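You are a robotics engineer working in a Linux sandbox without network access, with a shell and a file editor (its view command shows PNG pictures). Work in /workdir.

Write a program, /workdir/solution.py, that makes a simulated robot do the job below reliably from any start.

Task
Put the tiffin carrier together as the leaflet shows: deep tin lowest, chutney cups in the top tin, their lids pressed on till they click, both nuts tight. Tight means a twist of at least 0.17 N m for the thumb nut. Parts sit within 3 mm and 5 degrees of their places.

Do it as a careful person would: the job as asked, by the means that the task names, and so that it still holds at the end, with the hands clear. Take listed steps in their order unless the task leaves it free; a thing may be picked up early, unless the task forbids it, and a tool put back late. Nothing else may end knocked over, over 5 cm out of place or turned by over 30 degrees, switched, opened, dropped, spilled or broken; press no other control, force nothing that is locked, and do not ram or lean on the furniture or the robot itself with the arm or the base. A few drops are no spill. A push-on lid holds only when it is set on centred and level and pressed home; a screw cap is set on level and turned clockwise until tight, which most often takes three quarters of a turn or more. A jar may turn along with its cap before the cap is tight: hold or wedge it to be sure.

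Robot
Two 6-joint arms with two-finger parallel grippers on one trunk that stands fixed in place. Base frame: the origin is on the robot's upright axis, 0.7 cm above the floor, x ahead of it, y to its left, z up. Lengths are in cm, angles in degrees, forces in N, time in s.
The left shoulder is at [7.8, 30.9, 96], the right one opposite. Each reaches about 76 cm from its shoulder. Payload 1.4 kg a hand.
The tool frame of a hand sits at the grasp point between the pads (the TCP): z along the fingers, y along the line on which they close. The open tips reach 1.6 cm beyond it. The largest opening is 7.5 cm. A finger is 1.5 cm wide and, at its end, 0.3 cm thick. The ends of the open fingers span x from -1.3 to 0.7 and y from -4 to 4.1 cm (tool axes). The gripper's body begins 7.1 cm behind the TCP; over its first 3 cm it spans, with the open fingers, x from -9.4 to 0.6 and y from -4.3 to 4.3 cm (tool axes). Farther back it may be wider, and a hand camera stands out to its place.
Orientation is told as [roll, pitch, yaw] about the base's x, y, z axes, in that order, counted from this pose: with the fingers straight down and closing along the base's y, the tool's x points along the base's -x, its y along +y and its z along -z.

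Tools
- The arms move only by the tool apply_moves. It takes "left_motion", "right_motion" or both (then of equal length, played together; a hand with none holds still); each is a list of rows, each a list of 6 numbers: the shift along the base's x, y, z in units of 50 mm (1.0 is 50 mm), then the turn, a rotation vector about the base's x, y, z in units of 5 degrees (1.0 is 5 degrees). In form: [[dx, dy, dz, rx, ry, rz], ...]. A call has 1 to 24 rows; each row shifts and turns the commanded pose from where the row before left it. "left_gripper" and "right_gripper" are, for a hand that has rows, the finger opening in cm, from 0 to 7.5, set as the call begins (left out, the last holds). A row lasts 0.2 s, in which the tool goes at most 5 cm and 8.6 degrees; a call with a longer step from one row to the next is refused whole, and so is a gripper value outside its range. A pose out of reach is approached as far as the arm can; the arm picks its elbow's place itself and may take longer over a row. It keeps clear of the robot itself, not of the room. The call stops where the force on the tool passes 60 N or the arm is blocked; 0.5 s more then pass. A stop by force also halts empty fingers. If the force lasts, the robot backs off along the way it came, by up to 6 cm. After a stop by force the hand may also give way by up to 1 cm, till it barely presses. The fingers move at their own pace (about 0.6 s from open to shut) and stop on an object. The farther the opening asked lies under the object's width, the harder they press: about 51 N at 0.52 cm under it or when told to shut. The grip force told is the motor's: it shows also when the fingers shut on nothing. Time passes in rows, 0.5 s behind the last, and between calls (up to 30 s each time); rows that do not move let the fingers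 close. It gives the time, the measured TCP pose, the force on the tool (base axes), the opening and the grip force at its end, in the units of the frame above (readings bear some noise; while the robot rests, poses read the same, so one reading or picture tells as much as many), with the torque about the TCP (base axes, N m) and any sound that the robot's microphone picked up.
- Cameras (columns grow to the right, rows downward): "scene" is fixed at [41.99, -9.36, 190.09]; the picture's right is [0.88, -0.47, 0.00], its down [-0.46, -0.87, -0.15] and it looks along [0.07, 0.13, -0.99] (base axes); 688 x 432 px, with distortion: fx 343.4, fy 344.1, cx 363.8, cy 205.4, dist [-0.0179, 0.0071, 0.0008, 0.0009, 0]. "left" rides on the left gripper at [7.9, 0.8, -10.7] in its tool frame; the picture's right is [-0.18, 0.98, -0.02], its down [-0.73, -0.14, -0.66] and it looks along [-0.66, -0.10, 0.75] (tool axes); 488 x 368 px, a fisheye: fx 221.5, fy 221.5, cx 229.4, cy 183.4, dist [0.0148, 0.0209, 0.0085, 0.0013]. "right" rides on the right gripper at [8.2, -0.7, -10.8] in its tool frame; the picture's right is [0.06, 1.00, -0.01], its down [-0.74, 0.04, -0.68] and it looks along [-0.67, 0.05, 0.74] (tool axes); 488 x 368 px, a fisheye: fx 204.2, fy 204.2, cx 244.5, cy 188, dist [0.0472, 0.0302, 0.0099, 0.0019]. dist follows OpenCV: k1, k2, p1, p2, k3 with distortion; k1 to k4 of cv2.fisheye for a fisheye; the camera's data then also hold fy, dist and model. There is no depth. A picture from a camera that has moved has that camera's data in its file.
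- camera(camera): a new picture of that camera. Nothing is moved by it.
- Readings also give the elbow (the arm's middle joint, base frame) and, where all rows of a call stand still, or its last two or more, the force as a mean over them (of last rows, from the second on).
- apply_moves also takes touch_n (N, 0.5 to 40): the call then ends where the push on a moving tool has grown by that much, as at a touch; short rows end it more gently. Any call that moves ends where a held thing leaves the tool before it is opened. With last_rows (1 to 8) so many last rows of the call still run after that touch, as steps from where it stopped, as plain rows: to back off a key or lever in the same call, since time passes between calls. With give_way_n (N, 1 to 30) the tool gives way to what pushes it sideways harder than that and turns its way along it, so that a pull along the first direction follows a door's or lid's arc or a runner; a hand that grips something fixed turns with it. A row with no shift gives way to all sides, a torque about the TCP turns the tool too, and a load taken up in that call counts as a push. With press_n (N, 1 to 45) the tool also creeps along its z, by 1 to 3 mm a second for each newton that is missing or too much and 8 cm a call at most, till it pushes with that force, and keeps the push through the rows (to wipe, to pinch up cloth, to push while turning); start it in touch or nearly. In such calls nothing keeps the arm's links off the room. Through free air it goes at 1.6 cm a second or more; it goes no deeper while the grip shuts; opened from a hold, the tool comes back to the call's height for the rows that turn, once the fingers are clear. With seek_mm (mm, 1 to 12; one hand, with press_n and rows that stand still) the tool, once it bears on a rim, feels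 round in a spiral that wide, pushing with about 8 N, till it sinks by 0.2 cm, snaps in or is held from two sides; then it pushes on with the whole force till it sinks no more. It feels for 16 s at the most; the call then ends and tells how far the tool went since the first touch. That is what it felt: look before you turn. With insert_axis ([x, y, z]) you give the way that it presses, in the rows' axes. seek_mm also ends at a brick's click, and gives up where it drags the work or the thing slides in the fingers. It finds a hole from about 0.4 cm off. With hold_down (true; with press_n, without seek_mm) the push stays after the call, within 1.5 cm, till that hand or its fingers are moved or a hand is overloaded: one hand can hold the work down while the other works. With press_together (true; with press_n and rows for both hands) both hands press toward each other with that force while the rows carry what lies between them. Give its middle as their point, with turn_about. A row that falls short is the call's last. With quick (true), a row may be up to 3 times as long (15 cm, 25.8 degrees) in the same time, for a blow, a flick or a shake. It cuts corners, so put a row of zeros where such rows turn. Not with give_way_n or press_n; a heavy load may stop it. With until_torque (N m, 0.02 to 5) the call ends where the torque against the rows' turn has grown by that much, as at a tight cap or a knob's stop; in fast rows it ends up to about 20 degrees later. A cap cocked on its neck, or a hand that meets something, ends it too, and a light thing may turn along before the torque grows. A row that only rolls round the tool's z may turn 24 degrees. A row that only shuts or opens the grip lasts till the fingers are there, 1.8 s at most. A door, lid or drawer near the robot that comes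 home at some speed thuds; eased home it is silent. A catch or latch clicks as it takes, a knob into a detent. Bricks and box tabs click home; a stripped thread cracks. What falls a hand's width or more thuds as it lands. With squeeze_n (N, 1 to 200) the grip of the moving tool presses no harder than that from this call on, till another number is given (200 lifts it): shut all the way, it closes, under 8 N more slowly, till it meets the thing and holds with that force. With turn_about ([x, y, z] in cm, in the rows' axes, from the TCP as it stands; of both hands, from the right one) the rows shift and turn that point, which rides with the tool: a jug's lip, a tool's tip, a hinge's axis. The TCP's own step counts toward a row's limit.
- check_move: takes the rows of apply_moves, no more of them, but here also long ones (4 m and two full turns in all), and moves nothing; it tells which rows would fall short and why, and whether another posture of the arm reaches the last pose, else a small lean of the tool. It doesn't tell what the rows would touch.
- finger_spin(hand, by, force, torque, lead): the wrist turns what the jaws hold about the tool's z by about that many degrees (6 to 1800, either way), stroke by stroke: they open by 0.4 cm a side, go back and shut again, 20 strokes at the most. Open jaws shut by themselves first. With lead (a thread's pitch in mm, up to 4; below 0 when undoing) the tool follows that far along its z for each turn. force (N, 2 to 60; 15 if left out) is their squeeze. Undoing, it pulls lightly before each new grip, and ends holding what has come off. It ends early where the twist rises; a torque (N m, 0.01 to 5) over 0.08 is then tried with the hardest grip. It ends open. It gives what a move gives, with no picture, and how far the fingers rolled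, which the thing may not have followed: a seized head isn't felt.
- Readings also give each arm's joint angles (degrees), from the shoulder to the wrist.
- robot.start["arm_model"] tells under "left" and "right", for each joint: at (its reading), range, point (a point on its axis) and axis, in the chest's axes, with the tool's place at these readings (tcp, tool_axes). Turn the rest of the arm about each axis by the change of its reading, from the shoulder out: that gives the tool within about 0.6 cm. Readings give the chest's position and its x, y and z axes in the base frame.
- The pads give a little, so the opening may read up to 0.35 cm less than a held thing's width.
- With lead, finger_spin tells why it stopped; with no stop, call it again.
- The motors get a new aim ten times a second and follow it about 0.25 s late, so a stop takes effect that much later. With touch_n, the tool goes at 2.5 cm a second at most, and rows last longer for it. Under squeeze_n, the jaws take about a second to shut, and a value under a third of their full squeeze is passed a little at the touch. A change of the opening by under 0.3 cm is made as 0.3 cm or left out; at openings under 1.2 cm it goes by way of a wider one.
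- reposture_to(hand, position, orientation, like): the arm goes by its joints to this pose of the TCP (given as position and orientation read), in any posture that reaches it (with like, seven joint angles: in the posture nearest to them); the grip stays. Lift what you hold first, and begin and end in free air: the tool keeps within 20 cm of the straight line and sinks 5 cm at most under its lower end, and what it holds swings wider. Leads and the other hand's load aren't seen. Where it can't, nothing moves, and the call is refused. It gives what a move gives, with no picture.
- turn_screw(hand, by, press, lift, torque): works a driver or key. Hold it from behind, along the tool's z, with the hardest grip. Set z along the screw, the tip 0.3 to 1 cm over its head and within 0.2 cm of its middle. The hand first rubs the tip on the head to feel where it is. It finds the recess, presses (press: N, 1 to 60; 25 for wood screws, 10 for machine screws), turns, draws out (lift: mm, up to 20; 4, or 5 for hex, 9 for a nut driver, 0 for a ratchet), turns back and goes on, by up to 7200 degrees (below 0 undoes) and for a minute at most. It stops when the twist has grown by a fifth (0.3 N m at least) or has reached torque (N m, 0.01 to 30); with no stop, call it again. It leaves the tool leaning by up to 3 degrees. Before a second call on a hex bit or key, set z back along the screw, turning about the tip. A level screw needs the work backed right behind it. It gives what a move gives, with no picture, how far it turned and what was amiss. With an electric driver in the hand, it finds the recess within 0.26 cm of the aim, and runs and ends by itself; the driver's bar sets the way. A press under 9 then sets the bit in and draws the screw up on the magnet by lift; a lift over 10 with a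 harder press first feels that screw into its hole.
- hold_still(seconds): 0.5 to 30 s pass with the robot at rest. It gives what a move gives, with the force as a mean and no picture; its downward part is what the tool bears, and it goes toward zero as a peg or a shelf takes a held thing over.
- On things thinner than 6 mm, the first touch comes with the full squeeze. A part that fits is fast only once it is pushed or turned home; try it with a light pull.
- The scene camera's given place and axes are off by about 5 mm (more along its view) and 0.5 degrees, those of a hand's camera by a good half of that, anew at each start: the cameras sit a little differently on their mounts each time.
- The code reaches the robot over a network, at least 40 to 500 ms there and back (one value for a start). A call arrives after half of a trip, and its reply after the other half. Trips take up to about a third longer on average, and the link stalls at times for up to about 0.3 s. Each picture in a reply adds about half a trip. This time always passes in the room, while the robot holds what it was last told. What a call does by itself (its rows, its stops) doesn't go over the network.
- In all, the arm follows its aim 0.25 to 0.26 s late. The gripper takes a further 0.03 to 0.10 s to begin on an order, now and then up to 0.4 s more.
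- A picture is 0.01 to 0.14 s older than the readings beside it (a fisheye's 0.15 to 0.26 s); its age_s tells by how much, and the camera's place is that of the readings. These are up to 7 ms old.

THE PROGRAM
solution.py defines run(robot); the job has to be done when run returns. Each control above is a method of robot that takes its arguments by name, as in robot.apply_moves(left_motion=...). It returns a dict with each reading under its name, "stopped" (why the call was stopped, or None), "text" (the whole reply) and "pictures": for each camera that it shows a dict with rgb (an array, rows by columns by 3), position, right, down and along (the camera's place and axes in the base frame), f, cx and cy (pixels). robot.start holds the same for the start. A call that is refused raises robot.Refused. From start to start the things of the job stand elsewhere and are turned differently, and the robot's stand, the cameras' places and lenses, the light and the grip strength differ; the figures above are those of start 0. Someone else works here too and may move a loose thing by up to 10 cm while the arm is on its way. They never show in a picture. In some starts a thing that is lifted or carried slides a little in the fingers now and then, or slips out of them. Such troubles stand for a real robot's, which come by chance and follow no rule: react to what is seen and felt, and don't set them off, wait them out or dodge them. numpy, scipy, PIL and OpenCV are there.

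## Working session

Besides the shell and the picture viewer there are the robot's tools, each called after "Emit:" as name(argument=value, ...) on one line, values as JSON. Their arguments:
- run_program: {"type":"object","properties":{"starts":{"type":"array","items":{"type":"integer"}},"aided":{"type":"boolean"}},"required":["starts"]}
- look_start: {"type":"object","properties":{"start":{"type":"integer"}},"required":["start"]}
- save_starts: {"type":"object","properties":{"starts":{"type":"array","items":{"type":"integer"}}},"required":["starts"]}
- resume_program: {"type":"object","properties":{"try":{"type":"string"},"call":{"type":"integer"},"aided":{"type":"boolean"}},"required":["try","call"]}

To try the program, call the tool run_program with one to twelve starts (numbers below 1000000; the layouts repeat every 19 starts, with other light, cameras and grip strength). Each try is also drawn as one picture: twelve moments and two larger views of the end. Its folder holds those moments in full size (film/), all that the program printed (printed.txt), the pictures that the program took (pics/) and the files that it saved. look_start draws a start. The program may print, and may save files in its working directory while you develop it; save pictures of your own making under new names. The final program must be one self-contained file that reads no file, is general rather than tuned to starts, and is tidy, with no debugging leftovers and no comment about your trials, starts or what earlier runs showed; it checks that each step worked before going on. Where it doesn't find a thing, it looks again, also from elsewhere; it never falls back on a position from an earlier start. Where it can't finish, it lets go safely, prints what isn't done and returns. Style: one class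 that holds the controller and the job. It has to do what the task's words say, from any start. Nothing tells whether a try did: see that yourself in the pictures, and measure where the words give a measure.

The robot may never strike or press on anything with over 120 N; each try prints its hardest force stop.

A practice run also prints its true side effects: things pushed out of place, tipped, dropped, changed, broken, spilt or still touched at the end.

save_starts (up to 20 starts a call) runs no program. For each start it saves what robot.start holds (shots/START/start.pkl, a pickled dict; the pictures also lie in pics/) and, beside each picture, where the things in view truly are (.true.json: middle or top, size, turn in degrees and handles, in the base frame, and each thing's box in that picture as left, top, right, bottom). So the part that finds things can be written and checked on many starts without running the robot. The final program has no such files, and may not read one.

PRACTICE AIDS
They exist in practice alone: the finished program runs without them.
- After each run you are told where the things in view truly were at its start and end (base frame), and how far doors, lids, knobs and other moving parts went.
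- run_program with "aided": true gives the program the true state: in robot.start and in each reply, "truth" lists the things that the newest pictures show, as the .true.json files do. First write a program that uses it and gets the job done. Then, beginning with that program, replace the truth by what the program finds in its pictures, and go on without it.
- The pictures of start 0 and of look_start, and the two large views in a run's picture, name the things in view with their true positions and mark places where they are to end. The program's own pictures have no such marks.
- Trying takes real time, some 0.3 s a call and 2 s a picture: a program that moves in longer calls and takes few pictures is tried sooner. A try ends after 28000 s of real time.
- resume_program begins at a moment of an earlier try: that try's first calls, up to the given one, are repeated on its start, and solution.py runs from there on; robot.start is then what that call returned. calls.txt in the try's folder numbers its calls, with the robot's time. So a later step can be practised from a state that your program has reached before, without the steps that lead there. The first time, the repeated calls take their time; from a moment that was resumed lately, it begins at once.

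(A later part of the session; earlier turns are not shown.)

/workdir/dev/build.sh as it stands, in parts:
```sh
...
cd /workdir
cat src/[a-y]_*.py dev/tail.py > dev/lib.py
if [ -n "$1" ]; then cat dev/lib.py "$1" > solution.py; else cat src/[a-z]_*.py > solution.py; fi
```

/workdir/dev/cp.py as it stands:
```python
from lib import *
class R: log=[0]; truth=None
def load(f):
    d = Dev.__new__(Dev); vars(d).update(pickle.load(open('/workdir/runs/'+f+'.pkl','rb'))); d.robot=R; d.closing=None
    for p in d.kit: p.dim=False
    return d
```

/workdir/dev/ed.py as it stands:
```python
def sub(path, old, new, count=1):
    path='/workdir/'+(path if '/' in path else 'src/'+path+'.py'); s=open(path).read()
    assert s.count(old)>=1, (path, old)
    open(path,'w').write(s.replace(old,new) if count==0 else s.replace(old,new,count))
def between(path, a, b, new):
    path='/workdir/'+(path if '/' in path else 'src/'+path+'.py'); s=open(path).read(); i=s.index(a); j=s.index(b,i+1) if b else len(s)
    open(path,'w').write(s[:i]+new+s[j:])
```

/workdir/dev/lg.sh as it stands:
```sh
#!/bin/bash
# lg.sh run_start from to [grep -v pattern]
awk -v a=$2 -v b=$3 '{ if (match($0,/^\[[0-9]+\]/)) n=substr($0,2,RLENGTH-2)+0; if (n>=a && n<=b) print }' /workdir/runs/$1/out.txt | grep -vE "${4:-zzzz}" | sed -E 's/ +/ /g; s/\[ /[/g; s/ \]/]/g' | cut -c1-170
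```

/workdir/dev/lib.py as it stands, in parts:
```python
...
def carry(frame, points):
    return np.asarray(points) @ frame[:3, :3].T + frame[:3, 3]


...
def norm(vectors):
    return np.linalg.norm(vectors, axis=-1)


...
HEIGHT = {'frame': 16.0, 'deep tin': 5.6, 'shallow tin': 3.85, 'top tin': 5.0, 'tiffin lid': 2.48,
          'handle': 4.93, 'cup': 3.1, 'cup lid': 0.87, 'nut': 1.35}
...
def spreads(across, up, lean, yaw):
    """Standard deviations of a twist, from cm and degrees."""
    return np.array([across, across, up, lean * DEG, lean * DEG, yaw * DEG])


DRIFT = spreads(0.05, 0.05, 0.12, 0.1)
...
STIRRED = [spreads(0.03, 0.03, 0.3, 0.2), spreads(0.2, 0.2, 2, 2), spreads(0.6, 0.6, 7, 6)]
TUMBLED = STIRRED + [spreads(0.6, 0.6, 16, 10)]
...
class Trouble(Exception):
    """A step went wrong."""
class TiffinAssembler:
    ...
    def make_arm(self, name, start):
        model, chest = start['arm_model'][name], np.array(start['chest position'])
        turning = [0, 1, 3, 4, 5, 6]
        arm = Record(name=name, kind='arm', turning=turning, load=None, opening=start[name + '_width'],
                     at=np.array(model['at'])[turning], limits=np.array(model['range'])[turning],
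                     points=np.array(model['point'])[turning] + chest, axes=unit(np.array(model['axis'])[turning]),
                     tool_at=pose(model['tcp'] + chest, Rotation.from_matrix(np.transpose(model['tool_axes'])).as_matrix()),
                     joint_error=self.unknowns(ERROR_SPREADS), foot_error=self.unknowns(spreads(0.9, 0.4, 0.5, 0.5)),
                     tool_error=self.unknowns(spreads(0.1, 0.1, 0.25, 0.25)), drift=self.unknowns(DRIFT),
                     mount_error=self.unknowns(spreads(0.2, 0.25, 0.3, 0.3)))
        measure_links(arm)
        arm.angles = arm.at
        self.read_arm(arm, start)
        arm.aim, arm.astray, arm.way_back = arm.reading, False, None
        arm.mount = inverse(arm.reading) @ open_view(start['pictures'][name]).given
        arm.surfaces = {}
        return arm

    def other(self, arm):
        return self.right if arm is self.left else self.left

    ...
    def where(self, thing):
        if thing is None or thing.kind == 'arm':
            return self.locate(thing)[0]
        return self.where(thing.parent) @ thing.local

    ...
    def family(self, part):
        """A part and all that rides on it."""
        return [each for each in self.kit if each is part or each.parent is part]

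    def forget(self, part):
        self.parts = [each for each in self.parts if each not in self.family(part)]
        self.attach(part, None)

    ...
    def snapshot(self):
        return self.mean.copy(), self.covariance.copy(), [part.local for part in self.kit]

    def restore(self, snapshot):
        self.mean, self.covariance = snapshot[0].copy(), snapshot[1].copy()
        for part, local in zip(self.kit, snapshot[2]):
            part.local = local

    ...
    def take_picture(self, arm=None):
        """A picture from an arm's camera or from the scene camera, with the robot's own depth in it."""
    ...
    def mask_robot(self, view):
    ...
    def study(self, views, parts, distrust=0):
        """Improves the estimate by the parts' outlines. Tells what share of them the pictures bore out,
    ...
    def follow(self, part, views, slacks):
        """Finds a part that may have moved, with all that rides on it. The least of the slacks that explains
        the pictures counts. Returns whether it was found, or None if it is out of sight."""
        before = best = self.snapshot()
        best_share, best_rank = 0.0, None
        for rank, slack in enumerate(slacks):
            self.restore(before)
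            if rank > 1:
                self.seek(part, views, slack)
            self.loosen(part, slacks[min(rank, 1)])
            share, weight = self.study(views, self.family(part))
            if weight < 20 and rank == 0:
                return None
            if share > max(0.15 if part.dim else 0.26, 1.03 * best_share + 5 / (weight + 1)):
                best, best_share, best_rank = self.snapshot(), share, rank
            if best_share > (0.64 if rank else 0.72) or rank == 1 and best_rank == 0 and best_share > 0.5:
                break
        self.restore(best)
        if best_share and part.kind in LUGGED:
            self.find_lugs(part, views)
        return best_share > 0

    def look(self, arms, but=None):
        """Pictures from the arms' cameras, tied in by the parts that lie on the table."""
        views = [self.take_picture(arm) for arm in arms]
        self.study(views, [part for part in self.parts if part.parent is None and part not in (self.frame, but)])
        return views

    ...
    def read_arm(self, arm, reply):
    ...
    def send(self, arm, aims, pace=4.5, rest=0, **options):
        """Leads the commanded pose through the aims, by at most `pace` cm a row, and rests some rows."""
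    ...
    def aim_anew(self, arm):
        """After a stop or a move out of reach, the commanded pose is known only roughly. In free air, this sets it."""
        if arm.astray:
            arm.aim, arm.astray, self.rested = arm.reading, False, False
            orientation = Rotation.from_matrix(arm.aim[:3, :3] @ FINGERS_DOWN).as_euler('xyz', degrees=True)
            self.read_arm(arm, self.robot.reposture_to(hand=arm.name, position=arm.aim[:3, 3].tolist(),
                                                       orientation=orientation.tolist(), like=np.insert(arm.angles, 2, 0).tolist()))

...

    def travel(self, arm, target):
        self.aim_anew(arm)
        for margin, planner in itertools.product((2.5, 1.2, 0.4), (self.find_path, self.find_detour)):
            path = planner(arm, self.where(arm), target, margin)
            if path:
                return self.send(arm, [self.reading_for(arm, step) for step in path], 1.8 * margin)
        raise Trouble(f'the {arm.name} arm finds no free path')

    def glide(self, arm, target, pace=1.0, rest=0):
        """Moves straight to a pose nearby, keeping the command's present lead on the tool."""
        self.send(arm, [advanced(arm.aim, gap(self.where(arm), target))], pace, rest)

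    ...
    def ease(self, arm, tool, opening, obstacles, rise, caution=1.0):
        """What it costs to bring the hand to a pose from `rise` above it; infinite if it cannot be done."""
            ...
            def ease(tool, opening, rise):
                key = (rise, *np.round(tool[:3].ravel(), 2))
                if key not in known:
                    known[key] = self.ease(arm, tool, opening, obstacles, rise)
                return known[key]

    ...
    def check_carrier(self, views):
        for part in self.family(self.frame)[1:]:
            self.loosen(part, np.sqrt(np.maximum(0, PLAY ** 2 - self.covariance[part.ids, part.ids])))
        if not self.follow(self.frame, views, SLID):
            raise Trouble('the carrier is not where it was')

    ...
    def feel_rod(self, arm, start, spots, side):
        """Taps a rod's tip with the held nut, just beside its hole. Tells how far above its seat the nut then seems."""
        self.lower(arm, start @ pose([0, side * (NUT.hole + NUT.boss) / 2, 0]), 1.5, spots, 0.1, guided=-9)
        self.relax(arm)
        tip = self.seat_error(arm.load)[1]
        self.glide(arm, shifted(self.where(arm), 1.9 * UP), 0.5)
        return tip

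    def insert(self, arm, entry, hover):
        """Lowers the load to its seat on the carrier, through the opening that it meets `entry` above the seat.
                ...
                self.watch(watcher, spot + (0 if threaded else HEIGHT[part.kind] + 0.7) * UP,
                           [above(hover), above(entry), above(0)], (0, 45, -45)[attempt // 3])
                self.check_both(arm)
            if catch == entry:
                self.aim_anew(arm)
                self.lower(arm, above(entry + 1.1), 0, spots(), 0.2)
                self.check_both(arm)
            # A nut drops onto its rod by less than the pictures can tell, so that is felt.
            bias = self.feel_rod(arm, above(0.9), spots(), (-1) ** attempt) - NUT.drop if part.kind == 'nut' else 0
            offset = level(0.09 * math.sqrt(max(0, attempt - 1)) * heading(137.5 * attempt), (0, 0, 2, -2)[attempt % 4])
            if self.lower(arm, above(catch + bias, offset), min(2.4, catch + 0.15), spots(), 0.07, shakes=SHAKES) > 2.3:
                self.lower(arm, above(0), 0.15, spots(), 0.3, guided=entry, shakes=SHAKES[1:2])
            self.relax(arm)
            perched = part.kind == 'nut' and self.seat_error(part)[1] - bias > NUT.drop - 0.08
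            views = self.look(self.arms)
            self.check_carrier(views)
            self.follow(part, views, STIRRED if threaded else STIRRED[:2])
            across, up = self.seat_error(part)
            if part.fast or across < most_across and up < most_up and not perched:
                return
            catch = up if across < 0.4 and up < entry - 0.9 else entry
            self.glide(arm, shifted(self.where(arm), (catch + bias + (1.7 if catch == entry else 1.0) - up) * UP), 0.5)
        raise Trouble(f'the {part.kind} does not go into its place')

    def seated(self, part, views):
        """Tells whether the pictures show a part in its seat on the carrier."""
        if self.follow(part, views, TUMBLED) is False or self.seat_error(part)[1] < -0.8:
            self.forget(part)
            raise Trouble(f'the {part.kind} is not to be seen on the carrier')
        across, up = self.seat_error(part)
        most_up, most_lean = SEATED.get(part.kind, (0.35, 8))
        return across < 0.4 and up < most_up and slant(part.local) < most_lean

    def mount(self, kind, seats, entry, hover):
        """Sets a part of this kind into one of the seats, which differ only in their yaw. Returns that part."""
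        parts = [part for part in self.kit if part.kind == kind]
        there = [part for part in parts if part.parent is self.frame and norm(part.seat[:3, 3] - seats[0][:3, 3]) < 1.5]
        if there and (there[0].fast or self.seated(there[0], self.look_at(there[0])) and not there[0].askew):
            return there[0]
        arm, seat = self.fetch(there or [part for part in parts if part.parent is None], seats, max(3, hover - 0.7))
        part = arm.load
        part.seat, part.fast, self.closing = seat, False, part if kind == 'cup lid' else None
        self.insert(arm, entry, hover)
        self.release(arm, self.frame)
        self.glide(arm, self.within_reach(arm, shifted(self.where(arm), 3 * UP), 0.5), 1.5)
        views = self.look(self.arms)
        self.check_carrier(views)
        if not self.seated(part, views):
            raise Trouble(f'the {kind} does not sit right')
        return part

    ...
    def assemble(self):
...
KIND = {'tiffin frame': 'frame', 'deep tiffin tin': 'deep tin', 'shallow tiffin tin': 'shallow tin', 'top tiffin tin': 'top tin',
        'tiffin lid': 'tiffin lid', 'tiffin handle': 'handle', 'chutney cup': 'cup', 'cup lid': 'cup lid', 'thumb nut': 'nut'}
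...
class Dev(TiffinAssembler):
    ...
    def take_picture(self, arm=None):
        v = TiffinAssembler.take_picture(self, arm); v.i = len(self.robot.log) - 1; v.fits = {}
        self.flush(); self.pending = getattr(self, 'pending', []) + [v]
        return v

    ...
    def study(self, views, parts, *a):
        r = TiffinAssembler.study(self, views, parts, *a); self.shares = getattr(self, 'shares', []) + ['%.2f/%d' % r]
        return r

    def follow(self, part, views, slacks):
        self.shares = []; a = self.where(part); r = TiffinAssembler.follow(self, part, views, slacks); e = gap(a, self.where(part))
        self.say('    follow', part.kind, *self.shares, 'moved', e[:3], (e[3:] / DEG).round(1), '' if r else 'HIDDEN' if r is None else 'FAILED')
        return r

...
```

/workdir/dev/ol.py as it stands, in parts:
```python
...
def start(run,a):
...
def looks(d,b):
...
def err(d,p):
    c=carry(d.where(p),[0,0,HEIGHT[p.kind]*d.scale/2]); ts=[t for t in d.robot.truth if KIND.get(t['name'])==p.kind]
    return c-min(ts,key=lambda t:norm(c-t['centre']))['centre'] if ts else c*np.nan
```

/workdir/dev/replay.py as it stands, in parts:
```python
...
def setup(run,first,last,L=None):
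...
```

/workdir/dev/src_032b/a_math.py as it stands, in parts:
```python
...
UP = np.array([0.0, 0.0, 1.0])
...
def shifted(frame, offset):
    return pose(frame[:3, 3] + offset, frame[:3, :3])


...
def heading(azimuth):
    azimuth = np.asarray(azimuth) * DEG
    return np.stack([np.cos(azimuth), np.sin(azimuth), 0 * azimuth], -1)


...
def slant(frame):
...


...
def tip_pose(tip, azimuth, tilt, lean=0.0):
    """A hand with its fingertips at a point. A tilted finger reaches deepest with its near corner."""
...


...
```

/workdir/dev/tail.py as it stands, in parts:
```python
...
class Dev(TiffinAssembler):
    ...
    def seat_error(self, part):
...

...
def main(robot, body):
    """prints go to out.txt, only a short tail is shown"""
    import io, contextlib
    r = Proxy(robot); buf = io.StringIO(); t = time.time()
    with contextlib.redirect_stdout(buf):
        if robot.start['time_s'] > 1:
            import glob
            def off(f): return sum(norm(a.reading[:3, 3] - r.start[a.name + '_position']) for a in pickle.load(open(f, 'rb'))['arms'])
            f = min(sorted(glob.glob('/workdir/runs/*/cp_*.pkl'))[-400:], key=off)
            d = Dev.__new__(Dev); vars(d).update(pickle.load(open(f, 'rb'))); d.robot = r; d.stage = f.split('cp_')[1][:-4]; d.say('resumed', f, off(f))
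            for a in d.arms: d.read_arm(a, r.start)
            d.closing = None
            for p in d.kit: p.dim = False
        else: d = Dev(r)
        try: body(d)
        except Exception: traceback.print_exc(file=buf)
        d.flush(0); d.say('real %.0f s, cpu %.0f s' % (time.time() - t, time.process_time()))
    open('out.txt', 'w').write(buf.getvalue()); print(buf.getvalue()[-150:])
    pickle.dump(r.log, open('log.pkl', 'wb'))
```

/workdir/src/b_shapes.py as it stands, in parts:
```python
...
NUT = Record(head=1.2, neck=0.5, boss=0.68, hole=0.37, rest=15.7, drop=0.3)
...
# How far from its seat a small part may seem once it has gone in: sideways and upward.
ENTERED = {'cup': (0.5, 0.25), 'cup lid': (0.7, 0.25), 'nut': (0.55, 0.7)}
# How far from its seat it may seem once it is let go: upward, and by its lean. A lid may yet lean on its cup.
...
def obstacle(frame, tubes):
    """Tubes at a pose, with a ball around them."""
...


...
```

View /tmp/m.png

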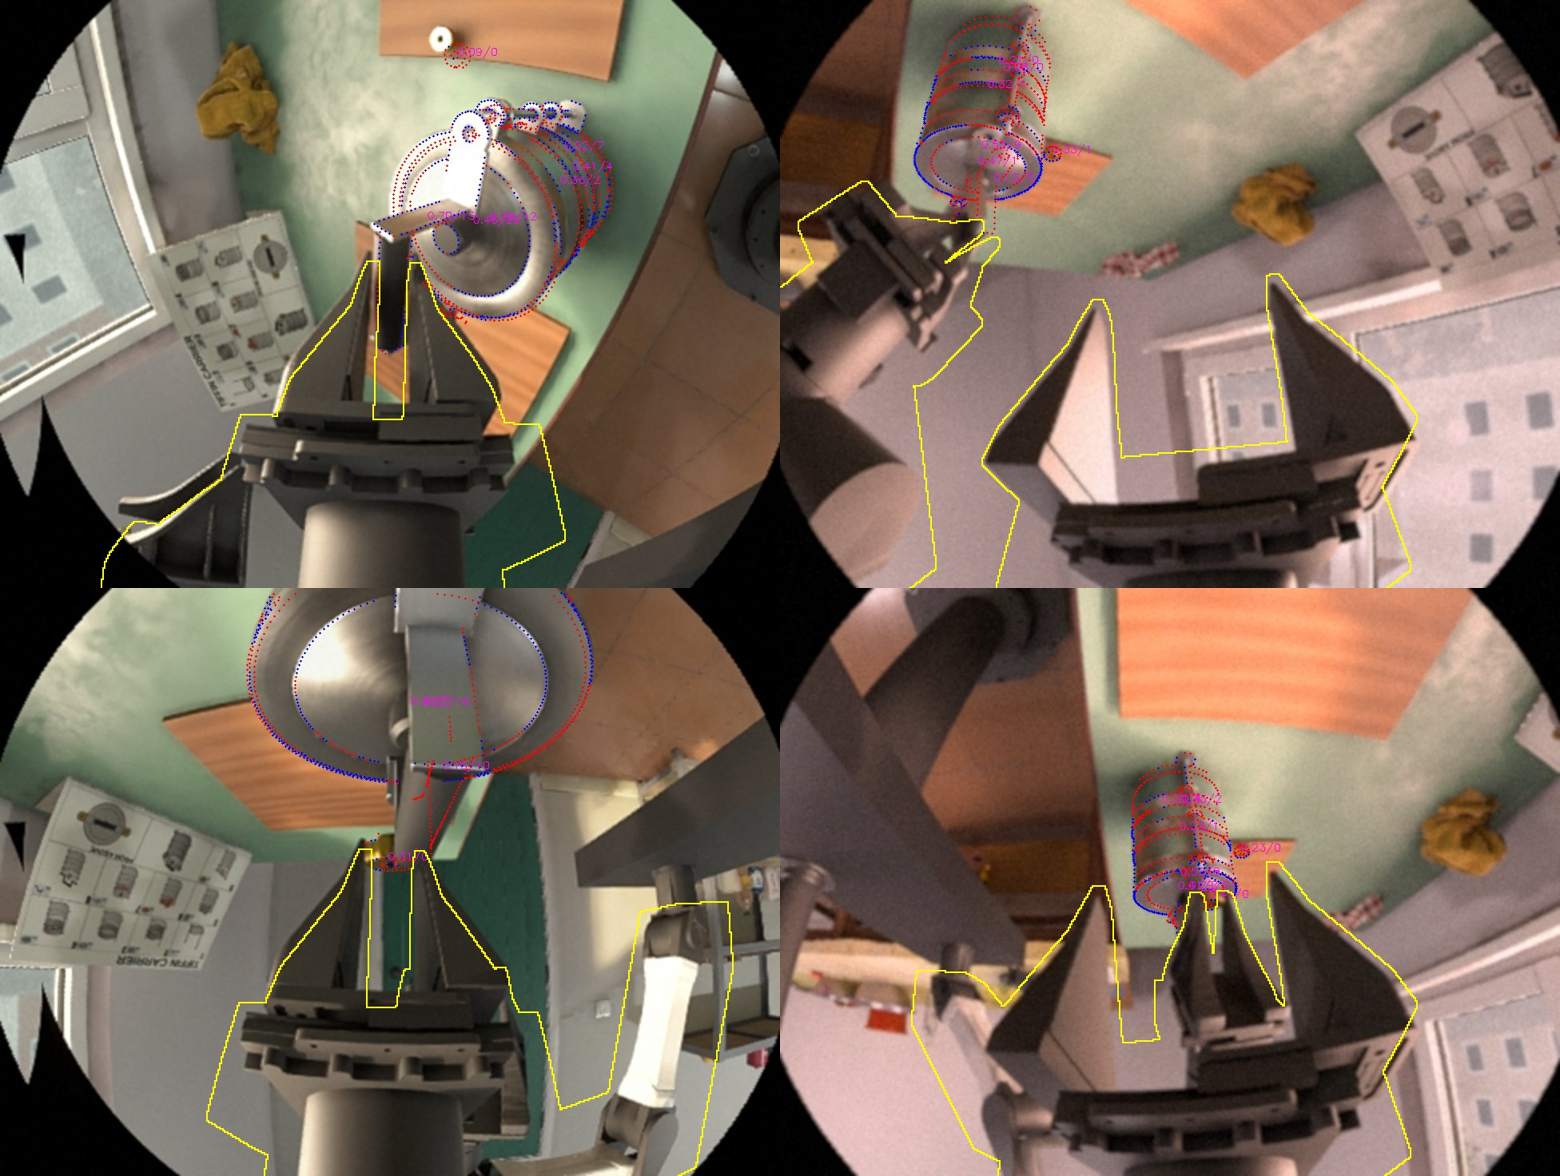

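```bash
cd /workdir/dev; cat replay.py; cat > t74.py <<'EOF'
from ol import *
from lib import *
import sys
for a in (1602,1860):
    d=start('033_start112',a); vs=next(looks(d,a+3)); S=d.snapshot()
    print(a,[x.angles.round() for x in d.arms])
    for s,r in ((0,0),(.15,.4),(.3,.8),(.6,1.5)):
        d.restore(S)
        for x in d.arms: d.covariance[x.drift,x.drift]+=spreads(s,s,r,r)**2
        sh=[d.study([v],[p for p in d.parts if p.parent in (None,d.frame)])[0] for v in vs]; sl=d.study(vs,[d.right.load])[0]
        print(s,np.array(sh),'%.2f'%sl,[(d.mean[x.drift]*[1,1,1,57,57,57]) for x in d.arms],'rel',err(d,d.right.load)-err(d,d.frame))
EOF
time OMP_NUM_THREADS=1 python3 t74.py
```

```text
"""replay.py RUN STAGE LASTCALL : replays with the run's own code and dumps every follow() as a case"""
import sys,re,glob,pickle,importlib,os,cv2,copy
sys.path.insert(0,'/workdir/dev/libs')
class Done(BaseException): pass
class Replay:
    Refused=ZeroDivisionError
    def __init__(s,run,at,last):
        s.all=pickle.load(open(f'/workdir/runs/{run}/log.pkl','rb')); s.log=s.all[:at+1]; s.last=min(last,len(s.all)-1)
        pics=sorted([f for f in glob.glob(f'/workdir/runs/{run}/pics/*.png') if '/000_' not in f[-16:]],key=lambda f:int(os.path.basename(f).split('_')[0]))
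        s.pics=dict(zip([i for i,e in enumerate(s.all) if e[0]=='camera'],pics)); s.start=s.all[0][2]
        s.truth=([e[2]['truth'] for e in s.log if 'truth' in e[2]] or [None])[-1]
    def __getattr__(s,name):
        def call(**kw):
            i=len(s.log)
            if i>s.last: raise Done
            e=s.all[i]; assert e[0]==name,(i,e[0],name); s.log.append(e); rep=copy.deepcopy(e[2])
            if name=='camera': rep['pictures'][kw['camera']]['rgb']=cv2.imread(s.pics[i])[...,::-1].copy()
            if 'truth' in rep: s.truth=rep['truth']
            return rep
        return call
def setup(run,first,last,L=None):
    L=L or importlib.import_module('lib'+run[:3])
    cps=[(int(a),b) for a,b in re.findall(r'\[(\d+)\] CHECKPOINT (\w+)',open(f'/workdir/runs/{run}/out.txt').read()) if int(a)<=first]
    if not cps: d=L.Dev(Replay(run,0,last))
    else:
        at,stage=cps[-1]
        d=L.Dev.__new__(L.Dev); vars(d).update(pickle.load(open(f'/workdir/runs/{run}/cp_{stage}.pkl','rb'))); d.robot=Replay(run,at,last); d.stage=stage
    d.save_overlays=False
    return L,d
if __name__=='__main__':
    run,first,last=sys.argv[1],int(sys.argv[2]),int(sys.argv[3])
    L,d=setup(run,first,last); old=L.Dev.follow; L.Dev.say=lambda *a:None
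    def follow(self,part,views,slacks,*a):
        i=len(self.robot.log)-1
        if i>=first and len(views)<4 and (len(sys.argv)<5 or re.search(sys.argv[4],part.kind)):
            state={k:v for k,v in vars(self).items() if k not in('robot','pending','wood','inland')}
            keep=[a.surfaces for a in self.arms]
            for a_ in self.arms: a_.surfaces={}
            vs=[(v.i,self.robot.pics[v.i],list(self.robot.log[v.i][2]['pictures'].values())[0],v.arm,getattr(v,'angles',0),getattr(v,'reading',0),v.depth.astype('float16')) for v in views]
            truth=[t for v in views for t in self.robot.log[v.i][2].get('truth',[])]
            pickle.dump((state,part,vs,slacks,truth),open(f'/workdir/cases/{run}_{i:04d}_{part.kind.replace(" ","")}.pkl','wb'))
            for a_,k in zip(self.arms,keep): a_.surfaces=k
        return old(self,part,views,slacks,*a)
    L.Dev.follow=follow
    try: d.assemble()
    except Done: pass
1602 [array([ 15.,  19.,  73.,  45.,  74., -21.]), array([ 47.,  32.,  82.,  39., 120., -55.])]
0 [0.1  0.35] 0.40 [array([-0.01,  0.05,  0.01, -0.19,  0.04,  0.04]), array([-0., -0., -0.,  0., -0., -0.])] rel [ 0.89 -0.89  0.25]
0.15 [0.14 0.36] 0.41 [array([-0.15, -0.03, -0.11, -0.49,  0.22,  0.34]), array([-0., -0., -0.,  0., -0., -0.])] rel [ 0.88 -0.89  0.25]
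0.3 [0.23 0.38] 0.41 [array([-0.24, -0.16, -0.21, -0.77,  0.2 ,  0.67]), array([-0.45,  0.74, -0.26, -1.59, -2.2 ,  0.04])] rel [ 0.11 -0.33 -0.11]
0.6 [0.47 0.38] 0.46 [array([-0.34, -0.18, -0.34, -0.92,  0.31,  0.89]), array([-0.94,  0.94, -0.14, -2.46, -1.61, -2.36])] rel [ 0.07  0.09 -0.28]
1860 [array([ 12.,  16.,  82.,  68.,  66., -63.]), array([ 32.,  52.,  42.,  67.,  58., -51.])]
0 [0.07 0.29] 0.28 [array([ 0.04,  0.05,  0.02, -0.1 ,  0.12, -0.04]), array([-0.,  0., -0., -0., -0.,  0.])] rel [-0.53  0.17  0.09]
0.15 [0.36 0.29] 0.29 [array([ 0.12,  0.1 , -0.  ,  0.01,  0.12, -0.26]), array([ 0.45, -0.52, -0.11,  0.56,  0.34, -0.54])] rel [-0.02 -0.32 -0.14]
0.3 [0.38 0.33] 0.31 [array([-0.33, -0.17, -0.23, -1.16,  0.71,  0.62]), array([ 0.47, -0.54, -0.07,  0.98,  0.15, -0.7 ])] rel [-0.02 -0.34 -0.17]
0.6 [0.38 0.1 ] 0.28 [array([ 0.73, -0.49,  0.56,  1.05,  1.88,  0.19]), array([ 0.5 , -0.6 , -0.  ,  0.62,  0.68, -0.33])] rel [ 0.01 -0.28 -0.25]
real	0m9.047s
user	0m8.099s
sys	0m0.311s
```

```bash
cd /workdir/dev; mkdir -p /workdir/cases2; cat > t75.py <<'EOF'
"""dump the state at each first look at the carrier after a travel"""
from replay import *
import re
def dump(run):
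    T=open(f'/workdir/runs/{run}/out.txt').read()
    for at,st in re.findall(r'\[(\d+)\] CHECKPOINT (\w+)',T):
        if not 2<=int(st)<=14: continue
        L,d=setup(run,int(at),int(at)+150); L.Dev.say=lambda *a:None
        def cb(self,arm):
            for x in self.arms: x.surfaces={}
            if not self.rested: self.send(self.left,[],rest=1)
            i=len(self.robot.log)
            state=pickle.dumps({k:v for k,v in vars(self).items() if k not in('robot','pending','wood','inland')})
            pics=[(self.robot.pics[j],self.robot.all[j][2]) for j in (i,i+1)]
            pickle.dump((state,arm.name,pics),open(f'/workdir/cases2/{run}_{i:04d}.pkl','wb')); raise Done
        L.Dev.check_both=cb
        try: d.assemble()
        except Done: pass
        except AssertionError as e: print(run,st,e)
for r in sys.argv[1:]: dump(r)
EOF
cd /tmp; R=($(ls /workdir/runs | grep -E '^03[23]_')); export OMP_NUM_THREADS=1 PYTHONPATH=/workdir/dev; time (python3 /workdir/dev/t75.py ${R[@]:0:11} & python3 /workdir/dev/t75.py ${R[@]:11}; wait); ls /workdir/cases2 | wc -l
```

```text
0Traceback (most recent call last):
  File "/workdir/dev/t75.py", line 2, in <module>
    from replay import *
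  File "/workdir/dev/replay.py", line 2, in <module>
    import sys,re,glob,pickle,importlib,os,cv2,copy
ModuleNotFoundError: No module named 'cv2'
Traceback (most recent call last):
  File "/workdir/dev/t75.py", line 2, in <module>
    from replay import *
  File "/workdir/dev/replay.py", line 2, in <module>
    import sys,re,glob,pickle,importlib,os,cv2,copy
ModuleNotFoundError: No module named 'cv2'

real	0m0.058s
user	0m0.071s
sys	0m0.019s
```

```bash
cd /workdir/dev; R=($(ls /workdir/runs | grep -E '^03[23]_')); export OMP_NUM_THREADS=1; time (python3 t75.py ${R[@]:0:11} & python3 t75.py ${R[@]:11}; wait); ls /workdir/cases2 | wc -l
cat > c2.py <<'EOF'
import pickle,copy,cv2,sys,glob
sys.path.insert(0,'/workdir/dev/libs')
from lib import *
import lib
lib.Dev.say=lambda *a:None
class R:
    def __init__(s,pics): s.pics=list(pics); s.log=[0]; s.truth=[t for _,r in pics for t in r['truth']]
    def camera(s,camera):
        f,r=s.pics.pop(0); r=copy.deepcopy(r); r['pictures'][camera]['rgb']=cv2.imread(f)[...,::-1].copy(); return r
def case(f):
    st,arm,pics=pickle.load(open(f,'rb')); d=Dev.__new__(Dev); vars(d).update(pickle.loads(st)); d.robot=R(pics); d.save_overlays=False; d.rested=True
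    for p in d.kit: vars(p).setdefault('dim',False)
    return d,getattr(d,arm)
def err(d,p):
    c=carry(d.where(p),[0,0,HEIGHT[p.kind]*d.scale/2]); ts=[t for t in d.robot.truth if KIND.get(t['name'])==p.kind]
    return c-min(ts,key=lambda t:norm(c-t['centre']))['centre'] if ts else c*np.nan
EOF
cat > t76.py <<'EOF'
from c2 import *
out=[]
for f in sorted(glob.glob('/workdir/cases2/*'))[int(sys.argv[1])::2]:
    d,arm=case(f); vs=[d.take_picture(a) for a in (arm,d.other(arm))]; S=d.snapshot()
    table=[p for p in d.parts if p.parent is None and p is not d.frame]; static=[p for p in d.parts if p.parent not in d.arms]
    def finish():
        ok=d.follow(arm.load,vs,TUMBLED)
        try: d.check_carrier(vs)
        except Trouble: ok=False
        return err(d,arm.load)-err(d,d.frame),ok
    d.study(vs,table); base=finish(); d.restore(S); sh=[]; picks=[]
    for v in vs:
        B=d.snapshot(); res=[]
        for k in (0,4,12):
            d.restore(B); d.covariance[v.arm.drift,v.arm.drift]+=(k*DRIFT)**2; res.append((d.study([v],static)[0],d.snapshot()))
        b=0
        for i in (1,2):
            if res[i][0]>1.1*res[b][0]+0.02: b=i
        d.restore(res[b][1]); sh.append([r[0] for r in res]); picks.append(b)
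    new=finish(); out.append((f[16:-4],arm.load.kind,base,new,sh,picks))
pickle.dump(out,open('/tmp/t76_%s.pkl'%sys.argv[1],'wb'))
EOF
time (python3 t76.py 0 & python3 t76.py 1; wait)
python3 - <<'EOF'
import pickle,numpy as np
np.set_printoptions(precision=2,suppress=True,linewidth=170)
O=sorted(pickle.load(open('/tmp/t76_0.pkl','rb'))+pickle.load(open('/tmp/t76_1.pkl','rb')),key=lambda o:o[0])
n=lambda e:np.linalg.norm(e[0][:2])
for k in (2,3):
    e=np.array([n(o[k]) for o in O]); e=e[np.isfinite(e)]; print(len(e),np.percentile(e,[50,75,90,95,99]),sum(o[k][1] is False for o in O))
for o in O:
    if any(o[5]) or max(n(o[2]),n(o[3]))>.45: print(o[0][4:],o[1],'%.2f %.2f'%(n(o[2]),n(o[3])),o[2][1],o[3][1],np.array(o[4]).ravel(),o[5])
EOF
```

```text
Setback: stopped in row 16 (right hand): the held thing left the tool; the commanded pose is now the measured one
Setback: the right arm finds no free path
Setback: the right arm finds no free path
Setback: the right arm finds no free path
Setback: the right arm finds no free path
Setback: the right arm finds no free path
Setback: the right arm finds no free path
Setback: the right arm finds no free path
Setback: the right arm finds no free path
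Setback: the right arm finds no free path
Setback: the right arm finds no free path
Setback: the right arm finds no free path
Setback: the right arm finds no free path
Not done: deep tin, shallow tin, top tin, cup 1, cup 2, cup 3, lid of cup 1, lid of cup 2, lid of cup 3, tiffin lid, handle, left nut, right nut, tightening the left nut, tightening the right nut, the last check
Setback: the fingers missed the cup
Setback: stopped in row 4 (right hand): the held thing left the tool; the commanded pose is now the measured one
Setback: stopped in row 5 (left hand): the held thing left the tool; the commanded pose is now the measured one
Setback: stopped in row 23 (right hand): the held thing left the tool; the commanded pose is now the measured one
Setback: the cup lid is not to be seen on the carrier
Setback: no hand can take the cup lid to its place
Setback: no hand can take the cup lid to its place
Setback: stopped in row 4 (left hand): the held thing left the tool; the commanded pose is now the measured one
Setback: stopped in row 7 (right hand): the held thing left the tool; the commanded pose is now the measured one
240
Still running in the background as job /tmp/bash_jobs.1000/023fe3019513 (pid 9521).
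real	7m21.426s
user	12m20.315s
sys	0m2.489s
```

```bash
tail -n +27 /tmp/bash_jobs.1000/023fe3019513/stdout; tail -3 /tmp/bash_jobs.1000/023fe3019513/stderr
```

```text
start77_1601 nut 0.12 0.09 True True [0.49 0.51 0.4  0.5  0.58 0.59] [0, 1]
start78_0266 deep tin 2.05 0.04 True True [0.   0.   0.64 0.59 0.59 0.59] [2, 0]
start78_0470 shallow tin 0.07 0.17 True True [0.31 0.26 0.53 0.39 0.41 0.37] [2, 0]
start78_0601 top tin 0.92 0.15 True True [0.08 0.38 0.41 0.52 0.53 0.52] [1, 0]
start78_0862 cup 0.33 0.20 True True [0.48 0.5  0.49 0.21 0.53 0.55] [0, 1]
start78_0933 cup 0.17 0.18 True True [0.4  0.52 0.52 0.57 0.61 0.61] [1, 0]
start78_1097 cup lid 0.10 0.08 True True [0.56 0.56 0.55 0.12 0.25 0.53] [0, 2]
start78_1367 tiffin lid 0.16 0.11 True True [0.26 0.56 0.56 0.63 0.64 0.64] [1, 0]
start78_1448 handle 0.28 0.04 True True [0.22 0.41 0.45 0.52 0.53 0.53] [1, 0]
start78_1527 nut 0.02 0.05 True True [0.47 0.51 0.47 0.1  0.19 0.47] [0, 2]
start78_1758 nut 0.17 0.29 True True [0.18 0.52 0.4  0.24 0.54 0.53] [1, 1]
start80_0417 top tin 0.03 0.01 True True [0.49 0.5  0.57 0.56 0.56 0.55] [2, 0]
start83_1026 cup 0.85 0.18 True True [0.59 0.61 0.6  0.71 0.72 0.74] [0, 0]
start83_1602 tiffin lid 0.49 0.51 True True [0.64 0.65 0.66 0.61 0.61 0.61] [0, 0]
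start85_0757 cup 0.10 0.22 True True [0.56 0.64 0.65 0.51 0.54 0.53] [1, 0]
start88_0449 cup 0.49 0.08 True True [0.58 0.59 0.59 0.45 0.43 0.44] [0, 0]
start88_0793 cup 0.01 0.03 True True [0.45 0.52 0.54 0.4  0.4  0.4 ] [1, 0]
start90_0584 cup 0.28 0.51 True True [0.45 0.47 0.45 0.35 0.35 0.35] [0, 0]
start90_1504 nut 0.25 0.27 True True [0.57 0.58 0.58 0.45 0.53 0.53] [0, 1]
start101_0318 shallow tin 0.13 0.10 True True [0.36 0.4  0.46 0.65 0.65 0.64] [2, 0]
start101_0757 cup 0.10 0.07 True True [0.44 0.51 0.5  0.54 0.53 0.53] [1, 0]
start103_0474 top tin 0.07 0.06 True True [0.41 0.5  0.48 0.41 0.41 0.47] [1, 2]
start105_0644 cup 0.05 0.07 True True [0.52 0.61 0.61 0.52 0.52 0.52] [1, 0]
start105_1624 nut 0.26 0.22 True True [0.34 0.34 0.28 0.4  0.46 0.47] [0, 2]
start106_0629 cup 0.06 0.02 True True [0.44 0.66 0.67 0.57 0.54 0.6 ] [1, 0]
start110_1046 tiffin lid 0.84 0.88 True True [0.63 0.62 0.61 0.51 0.51 0.51] [0, 0]
start112_0655 shallow tin 0.08 0.09 True True [0.51 0.55 0.56 0.42 0.53 0.59] [0, 1]
start112_0839 cup 0.38 0.22 True True [0.27 0.58 0.59 0.26 0.49 0.47] [1, 1]
start112_0960 cup 0.21 0.20 True True [0.46 0.53 0.54 0.42 0.42 0.42] [1, 0]
start112_1177 cup lid 0.01 0.07 True True [0.3  0.59 0.59 0.42 0.44 0.43] [1, 0]
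start112_1423 cup lid 0.11 0.07 True True [0.45 0.51 0.51 0.24 0.54 0.56] [0, 1]
start112_1603 handle 1.28 0.17 False True [0.1  0.11 0.47 0.35 0.37 0.4 ] [2, 0]
start112_1861 nut 0.34 0.35 True True [0.07 0.39 0.38 0.31 0.31 0.34] [1, 0]
start112_2270 nut 0.28 0.27 True True [0.09 0.4  0.41 0.46 0.46 0.47] [1, 0]
start95_0659 cup 0.21 0.16 True True [0.54 0.59 0.59 0.31 0.4  0.39] [0, 1]
real	4m44.528s
user	9m4.895s
sys	0m1.061s
```

```bash
sed -n 25,27p /tmp/bash_jobs.1000/023fe3019513/stdout; grep -n "^2[0-9][0-9] " /tmp/bash_jobs.1000/023fe3019513/stdout
```

```text
240 [0.1  0.15 0.25 0.32 0.89] 1
240 [0.09 0.15 0.22 0.28 0.46] 0
start77_1601 nut 0.12 0.09 True True [0.49 0.51 0.4  0.5  0.58 0.59] [0, 1]
25:240 [0.1  0.15 0.25 0.32 0.89] 1
26:240 [0.09 0.15 0.22 0.28 0.46] 0
```

```bash
cd /workdir/dev; cp -r ../src src_033; cat > e.py <<'EOF'
from ed import *
between('d_estimate',"    def look(self, arms",None,'''    def tie_in(self, view, parts):
        """Corrects an arm by its picture of parts at rest. In a new posture it may be much farther off than reckoned."""
        before, best, best_share = self.snapshot(), None, -1
        for factor in (0, 4, 12):
            self.restore(before)
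            self.covariance[view.arm.drift, view.arm.drift] += (factor * DRIFT) ** 2
            share, weight = self.study([view], parts)
            if share > 1.1 * best_share + 0.02 + 5 / (weight + 10):
                best, best_share = self.snapshot(), max(share, 0.2)
            if best_share > 0.56:
                break
        self.restore(best)

    def look(self, arms, but=None):
        """Pictures from the arms' cameras, tied in by the parts that no hand has touched."""
        views = [self.take_picture(arm) for arm in arms]
        resting = [part for part in self.parts if part.parent not in self.arms and part is not but]
        for view in views:
            if view.arm.travelled:
                self.tie_in(view, resting)
                self.mask_robot(view)
            else:
                self.study([view], [part for part in resting if part not in self.family(self.frame)])
            view.arm.travelled = False
        return views
''')
sub('d_estimate',"arm.aim, arm.astray, arm.way_back = arm.reading, False, None","arm.aim, arm.astray, arm.travelled, arm.way_back = arm.reading, False, False, None")
sub('e_motion',"""    def travel(self, arm, target):
        self.aim_anew(arm)
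""","""    def travel(self, arm, target):
        self.aim_anew(arm)
        arm.travelled = True
""")
sub('d_estimate',"""            if share > max(0.15 if part.dim else 0.26, 1.03 * best_share + 5 / (weight + 1)):
""","""            # The wider the search and the shorter the outline, the more of it meets some edge by chance.
            chance = (0.26 + 10 * min(rank, 2) / (weight + 40)) * (0.6 if part.dim else 1)
            if share > max(chance, 1.03 * best_share + 5 / (weight + 1)):
""")
# insert
sub('h_handle','''Tells how far above its seat the nut then seems."""''','''Tells how much higher that is than it seems."""''')
sub('h_handle',"        tip = self.seat_error(arm.load)[1]\n","        across, up = self.seat_error(arm.load)\n")
sub('h_handle',"        return tip\n","        return max(-0.1, up - NUT.drop) if 0.3 < across < 0.72 else 0.0\n")
sub('h_handle',"(-1) ** attempt) - NUT.drop if","(-1) ** attempt) if")
sub('h_handle',"""            self.follow(part, views, STIRRED if threaded else STIRRED[:2])
""","""            if part.kind != 'cup':  # deep in the tin, it hardly shows
                self.follow(part, views, STIRRED if threaded else STIRRED[:2])
""")
sub('h_handle',"""            self.glide(arm, shifted(self.where(arm), (catch + bias + (1.7 if catch == entry else 1.0) - up) * UP), 0.5)
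""","""            lift = 1.0 if catch < entry else 2.8 if part.kind == 'cup' else 1.7
            self.glide(arm, shifted(self.where(arm), (catch + bias + lift - up) * UP), 0.5)
            if part.kind == 'nut' and across < most_across and self.seat_error(part)[1] - bias < 0.75:
                return  # its thread holds it
""")
sub('h_handle',"""        self.insert(arm, entry, hover)
""","""        try:
            self.insert(arm, entry, hover)
        except Trouble:
            # A part that has gone in is let go there, since pulling it out might upset the carrier.
            across, up = self.seat_error(part)
            if across > 0.8 or up > entry - 0.3:
                raise
""")
between('h_handle',"        if self.follow(part, views, TUMBLED) is False or","    def mount(","""        most_across, least_up, most_up, most_lean = SEATED.get(part.kind, (0.4, -0.8, 0.35, 8))
        if self.follow(part, views, TUMBLED) is False or self.seat_error(part)[1] < least_up:
            self.forget(part)
            raise Trouble(f'the {part.kind} is not to be seen on the carrier')
        across, up = self.seat_error(part)
        return across < most_across and up < most_up and slant(part.local) < most_lean

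""")
between('b_shapes',"ENTERED = ","TILTS =","""ENTERED = {'cup': (0.75, 0.25), 'cup lid': (0.7, 0.25), 'nut': (0.55, 0.7)}
# The same once it is let go: sideways, downward, upward, and by its lean. A lid may yet lean on its cup.
SEATED = {'cup lid': (0.4, -0.8, 0.56, 13), 'nut': (0.75, -1.1, 0.7, 15)}
""")
sub('dev/cp.py',"    for p in d.kit: p.dim=False\n","    for p in d.kit: p.dim=False\n    for a in d.arms: a.travelled=False\n")
sub('dev/tail.py',"for a in d.arms: d.read_arm(a, r.start)","for a in d.arms: d.read_arm(a, r.start); a.travelled = False")
sub('dev/ol.py',"d.save_overlays=False\n","d.save_overlays=False\n    for x in d.arms: x.travelled=False\n")
EOF
python3 e.py; cd ..; bash dev/build.sh dev/x17.py; cd dev; sed -n '/^class Record/,/^def /p' ../src/a_math.py; bash lg.sh 033_start101 1084 1144 'plan' | tail -22; bash lg.sh 033_start101 456 490 plan
```

```text
[1088] follow cup 0.54/48 0.44/38 moved [-0.28 0.13 -0.03] [0. 0.1 0.2] 
[1103] lower 0.19 of 1.50 in 15 calls miss [0.67 -0.05] lag [0.76 0.12 1.15]
[1108] follow cup 0.43/46 0.45/46 0.49/65 0.51/60 moved [-0.12 0.45 -0.57] [-0.3 2. -0.2] 
[1144] follow frame 0.49/4332 0.49/4316 0.49/4315 moved [-0. 0. -0.] [-0. -0. -0.1] 
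[1144] follow tiffin lid 0.48/1370 0.48/1369 moved [0. 0. 0.01] [-0. -0. -0.] 
[1144] follow handle 0.70/931 0.68/931 moved [-0.01 -0.02 -0.01] [0.1 0.1 -0.1] 
[1144] follow cup lid 0.84/235 moved [-0.02 -0.01 0.01] [0.1 -0. 0.] 
[1144] follow cup lid 0.86/288 moved [-0.01 -0. 0.] [0.1 -0.1 0.] 
[1144] follow cup lid 0.87/227 moved [0. -0.01 -0.] [0.1 -0. 0.] 
[1144] follow cup 0.04/247 0.16/244 moved [0. 0. 0.] [0. 0. 0.] FAILED
[1144] follow nut 0.78/222 moved [-0. 0. -0.01] [0. -0. 0.] 
[1144] follow nut 0.66/246 0.67/246 moved [-0. -0. -0.03] [-0. -0.1 -0.] 
[1144] discover cup [62.4 -15.62 75.]
Setback: no hand can take the cup to its place
[456] CHECKPOINT 05
[456] STEP 6 put_cup [2] t=645
[461] follow cup 0.74/100 moved [0. -0. 0.01] [-0. -0.1 0.] 
[468] lower -0.02 of 0.00 in 7 calls miss [0. 0.05] lag [0.13 0.05 0.15]
[470] follow cup 0.00/110 0.12/105 0.39/101 0.36/103 moved [2.37 -0.68 -0.29] [-0.5 1.8 -5.4] 
[480] lower 0.30 of 0.00 in 10 calls miss [-0.18 -0.09] lag [-0. 0.04 -0.04]
[485] lower 0.05 of 0.00 in 5 calls miss [-0.16 -0.08] lag [-0.04 0.04 0.03]
[486] shut 0.0 45.7
Setback: the fingers missed the cup
```

```bash
cd /workdir/dev; sed -n 1,99p ../src/a_math.py | grep -vE '^\s*$' | sed -n 1,90p | grep -E "^def |^[A-Z_]+ =|^from|^import|all_round" ; grep -n "def all_round" -A4 ../src/*.py; cat > t77.py <<'EOF'
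from cp import *
d=load('033_start108/cp_12'); arm=d.right; print(arm.limits.ravel(), arm.foot, d.table)
for r in (28,34,40,46,52,58):
    row=[]
    for aside in (0,30,60,90,-30,-60,-90):
        ok=[t for t in range(-60,80,3) if d.ease(arm,tip_pose(arm.foot*[1,1,0]+r*heading(10)+(d.table+0.5)*UP,10+aside,t),3,[obstacle(np.eye(4), np.array([(0, 0, 0, 200, d.table - 9, d.table-.1)]))],4)<99]
        row.append((ok[0],ok[-1]) if ok else None)
    print(r,row)
EOF
OMP_NUM_THREADS=1 python3 t77.py
```

```text
import itertools
import math
from functools import partial
from types import SimpleNamespace as Record
import cv2
import numpy as np
from scipy.spatial.transform import Rotation
DEG = math.pi / 180
UP = np.array([0.0, 0.0, 1.0])
FINGERS_DOWN = np.diag([-1.0, 1.0, -1.0])
def turn(vector):
def turn_vector(rotation):
def pose(place=(0, 0, 0), rotation=None):
def level(place, yaw=0.0):
def all_round(place, step=15):
def nudge(twist):
def inverse(frame):
def carry(frame, points):
def shifted(frame, offset):
def gap(start, end):
def advanced(frame, step):
def adjoint(frame):
def norm(vectors):
def unit(vectors):
def heading(azimuth):
def bearing(vector):
def wrapped(angle, period=360):
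../src/a_math.py:44:def all_round(place, step=15):
../src/a_math.py-45-    return [level(place, yaw) for yaw in np.arange(0, 360, step)]
../src/a_math.py-46-
../src/a_math.py-47-
../src/a_math.py-48-def nudge(twist):
[-148.  173.  -88.  118.    2.  175.  -88.   88.    2.  178. -118.  118.] [  6.   -29.98  91.92] 73.22385146918131
28 [(-33, 51), (-39, 51), (-45, 51), (-45, 48), (-39, 51), (-45, 51), (-45, 36)]
34 [(-24, 51), (-27, 51), (-42, 51), (-45, 51), (-27, 51), (-42, 51), (-45, 42)]
40 [(-15, 51), (-18, 51), (-30, 51), (-45, 51), (-18, 51), (-30, 51), (-45, 45)]
46 [(0, 51), (-3, 51), (-12, 51), (-45, 51), (-3, 51), (-12, 51), (-45, 48)]
52 [(12, 51), (15, 51), (15, 51), None, (15, 51), (15, 51), None]
58 [(27, 51), (30, 51), (45, 51), None, (30, 51), (45, 51), None]
```

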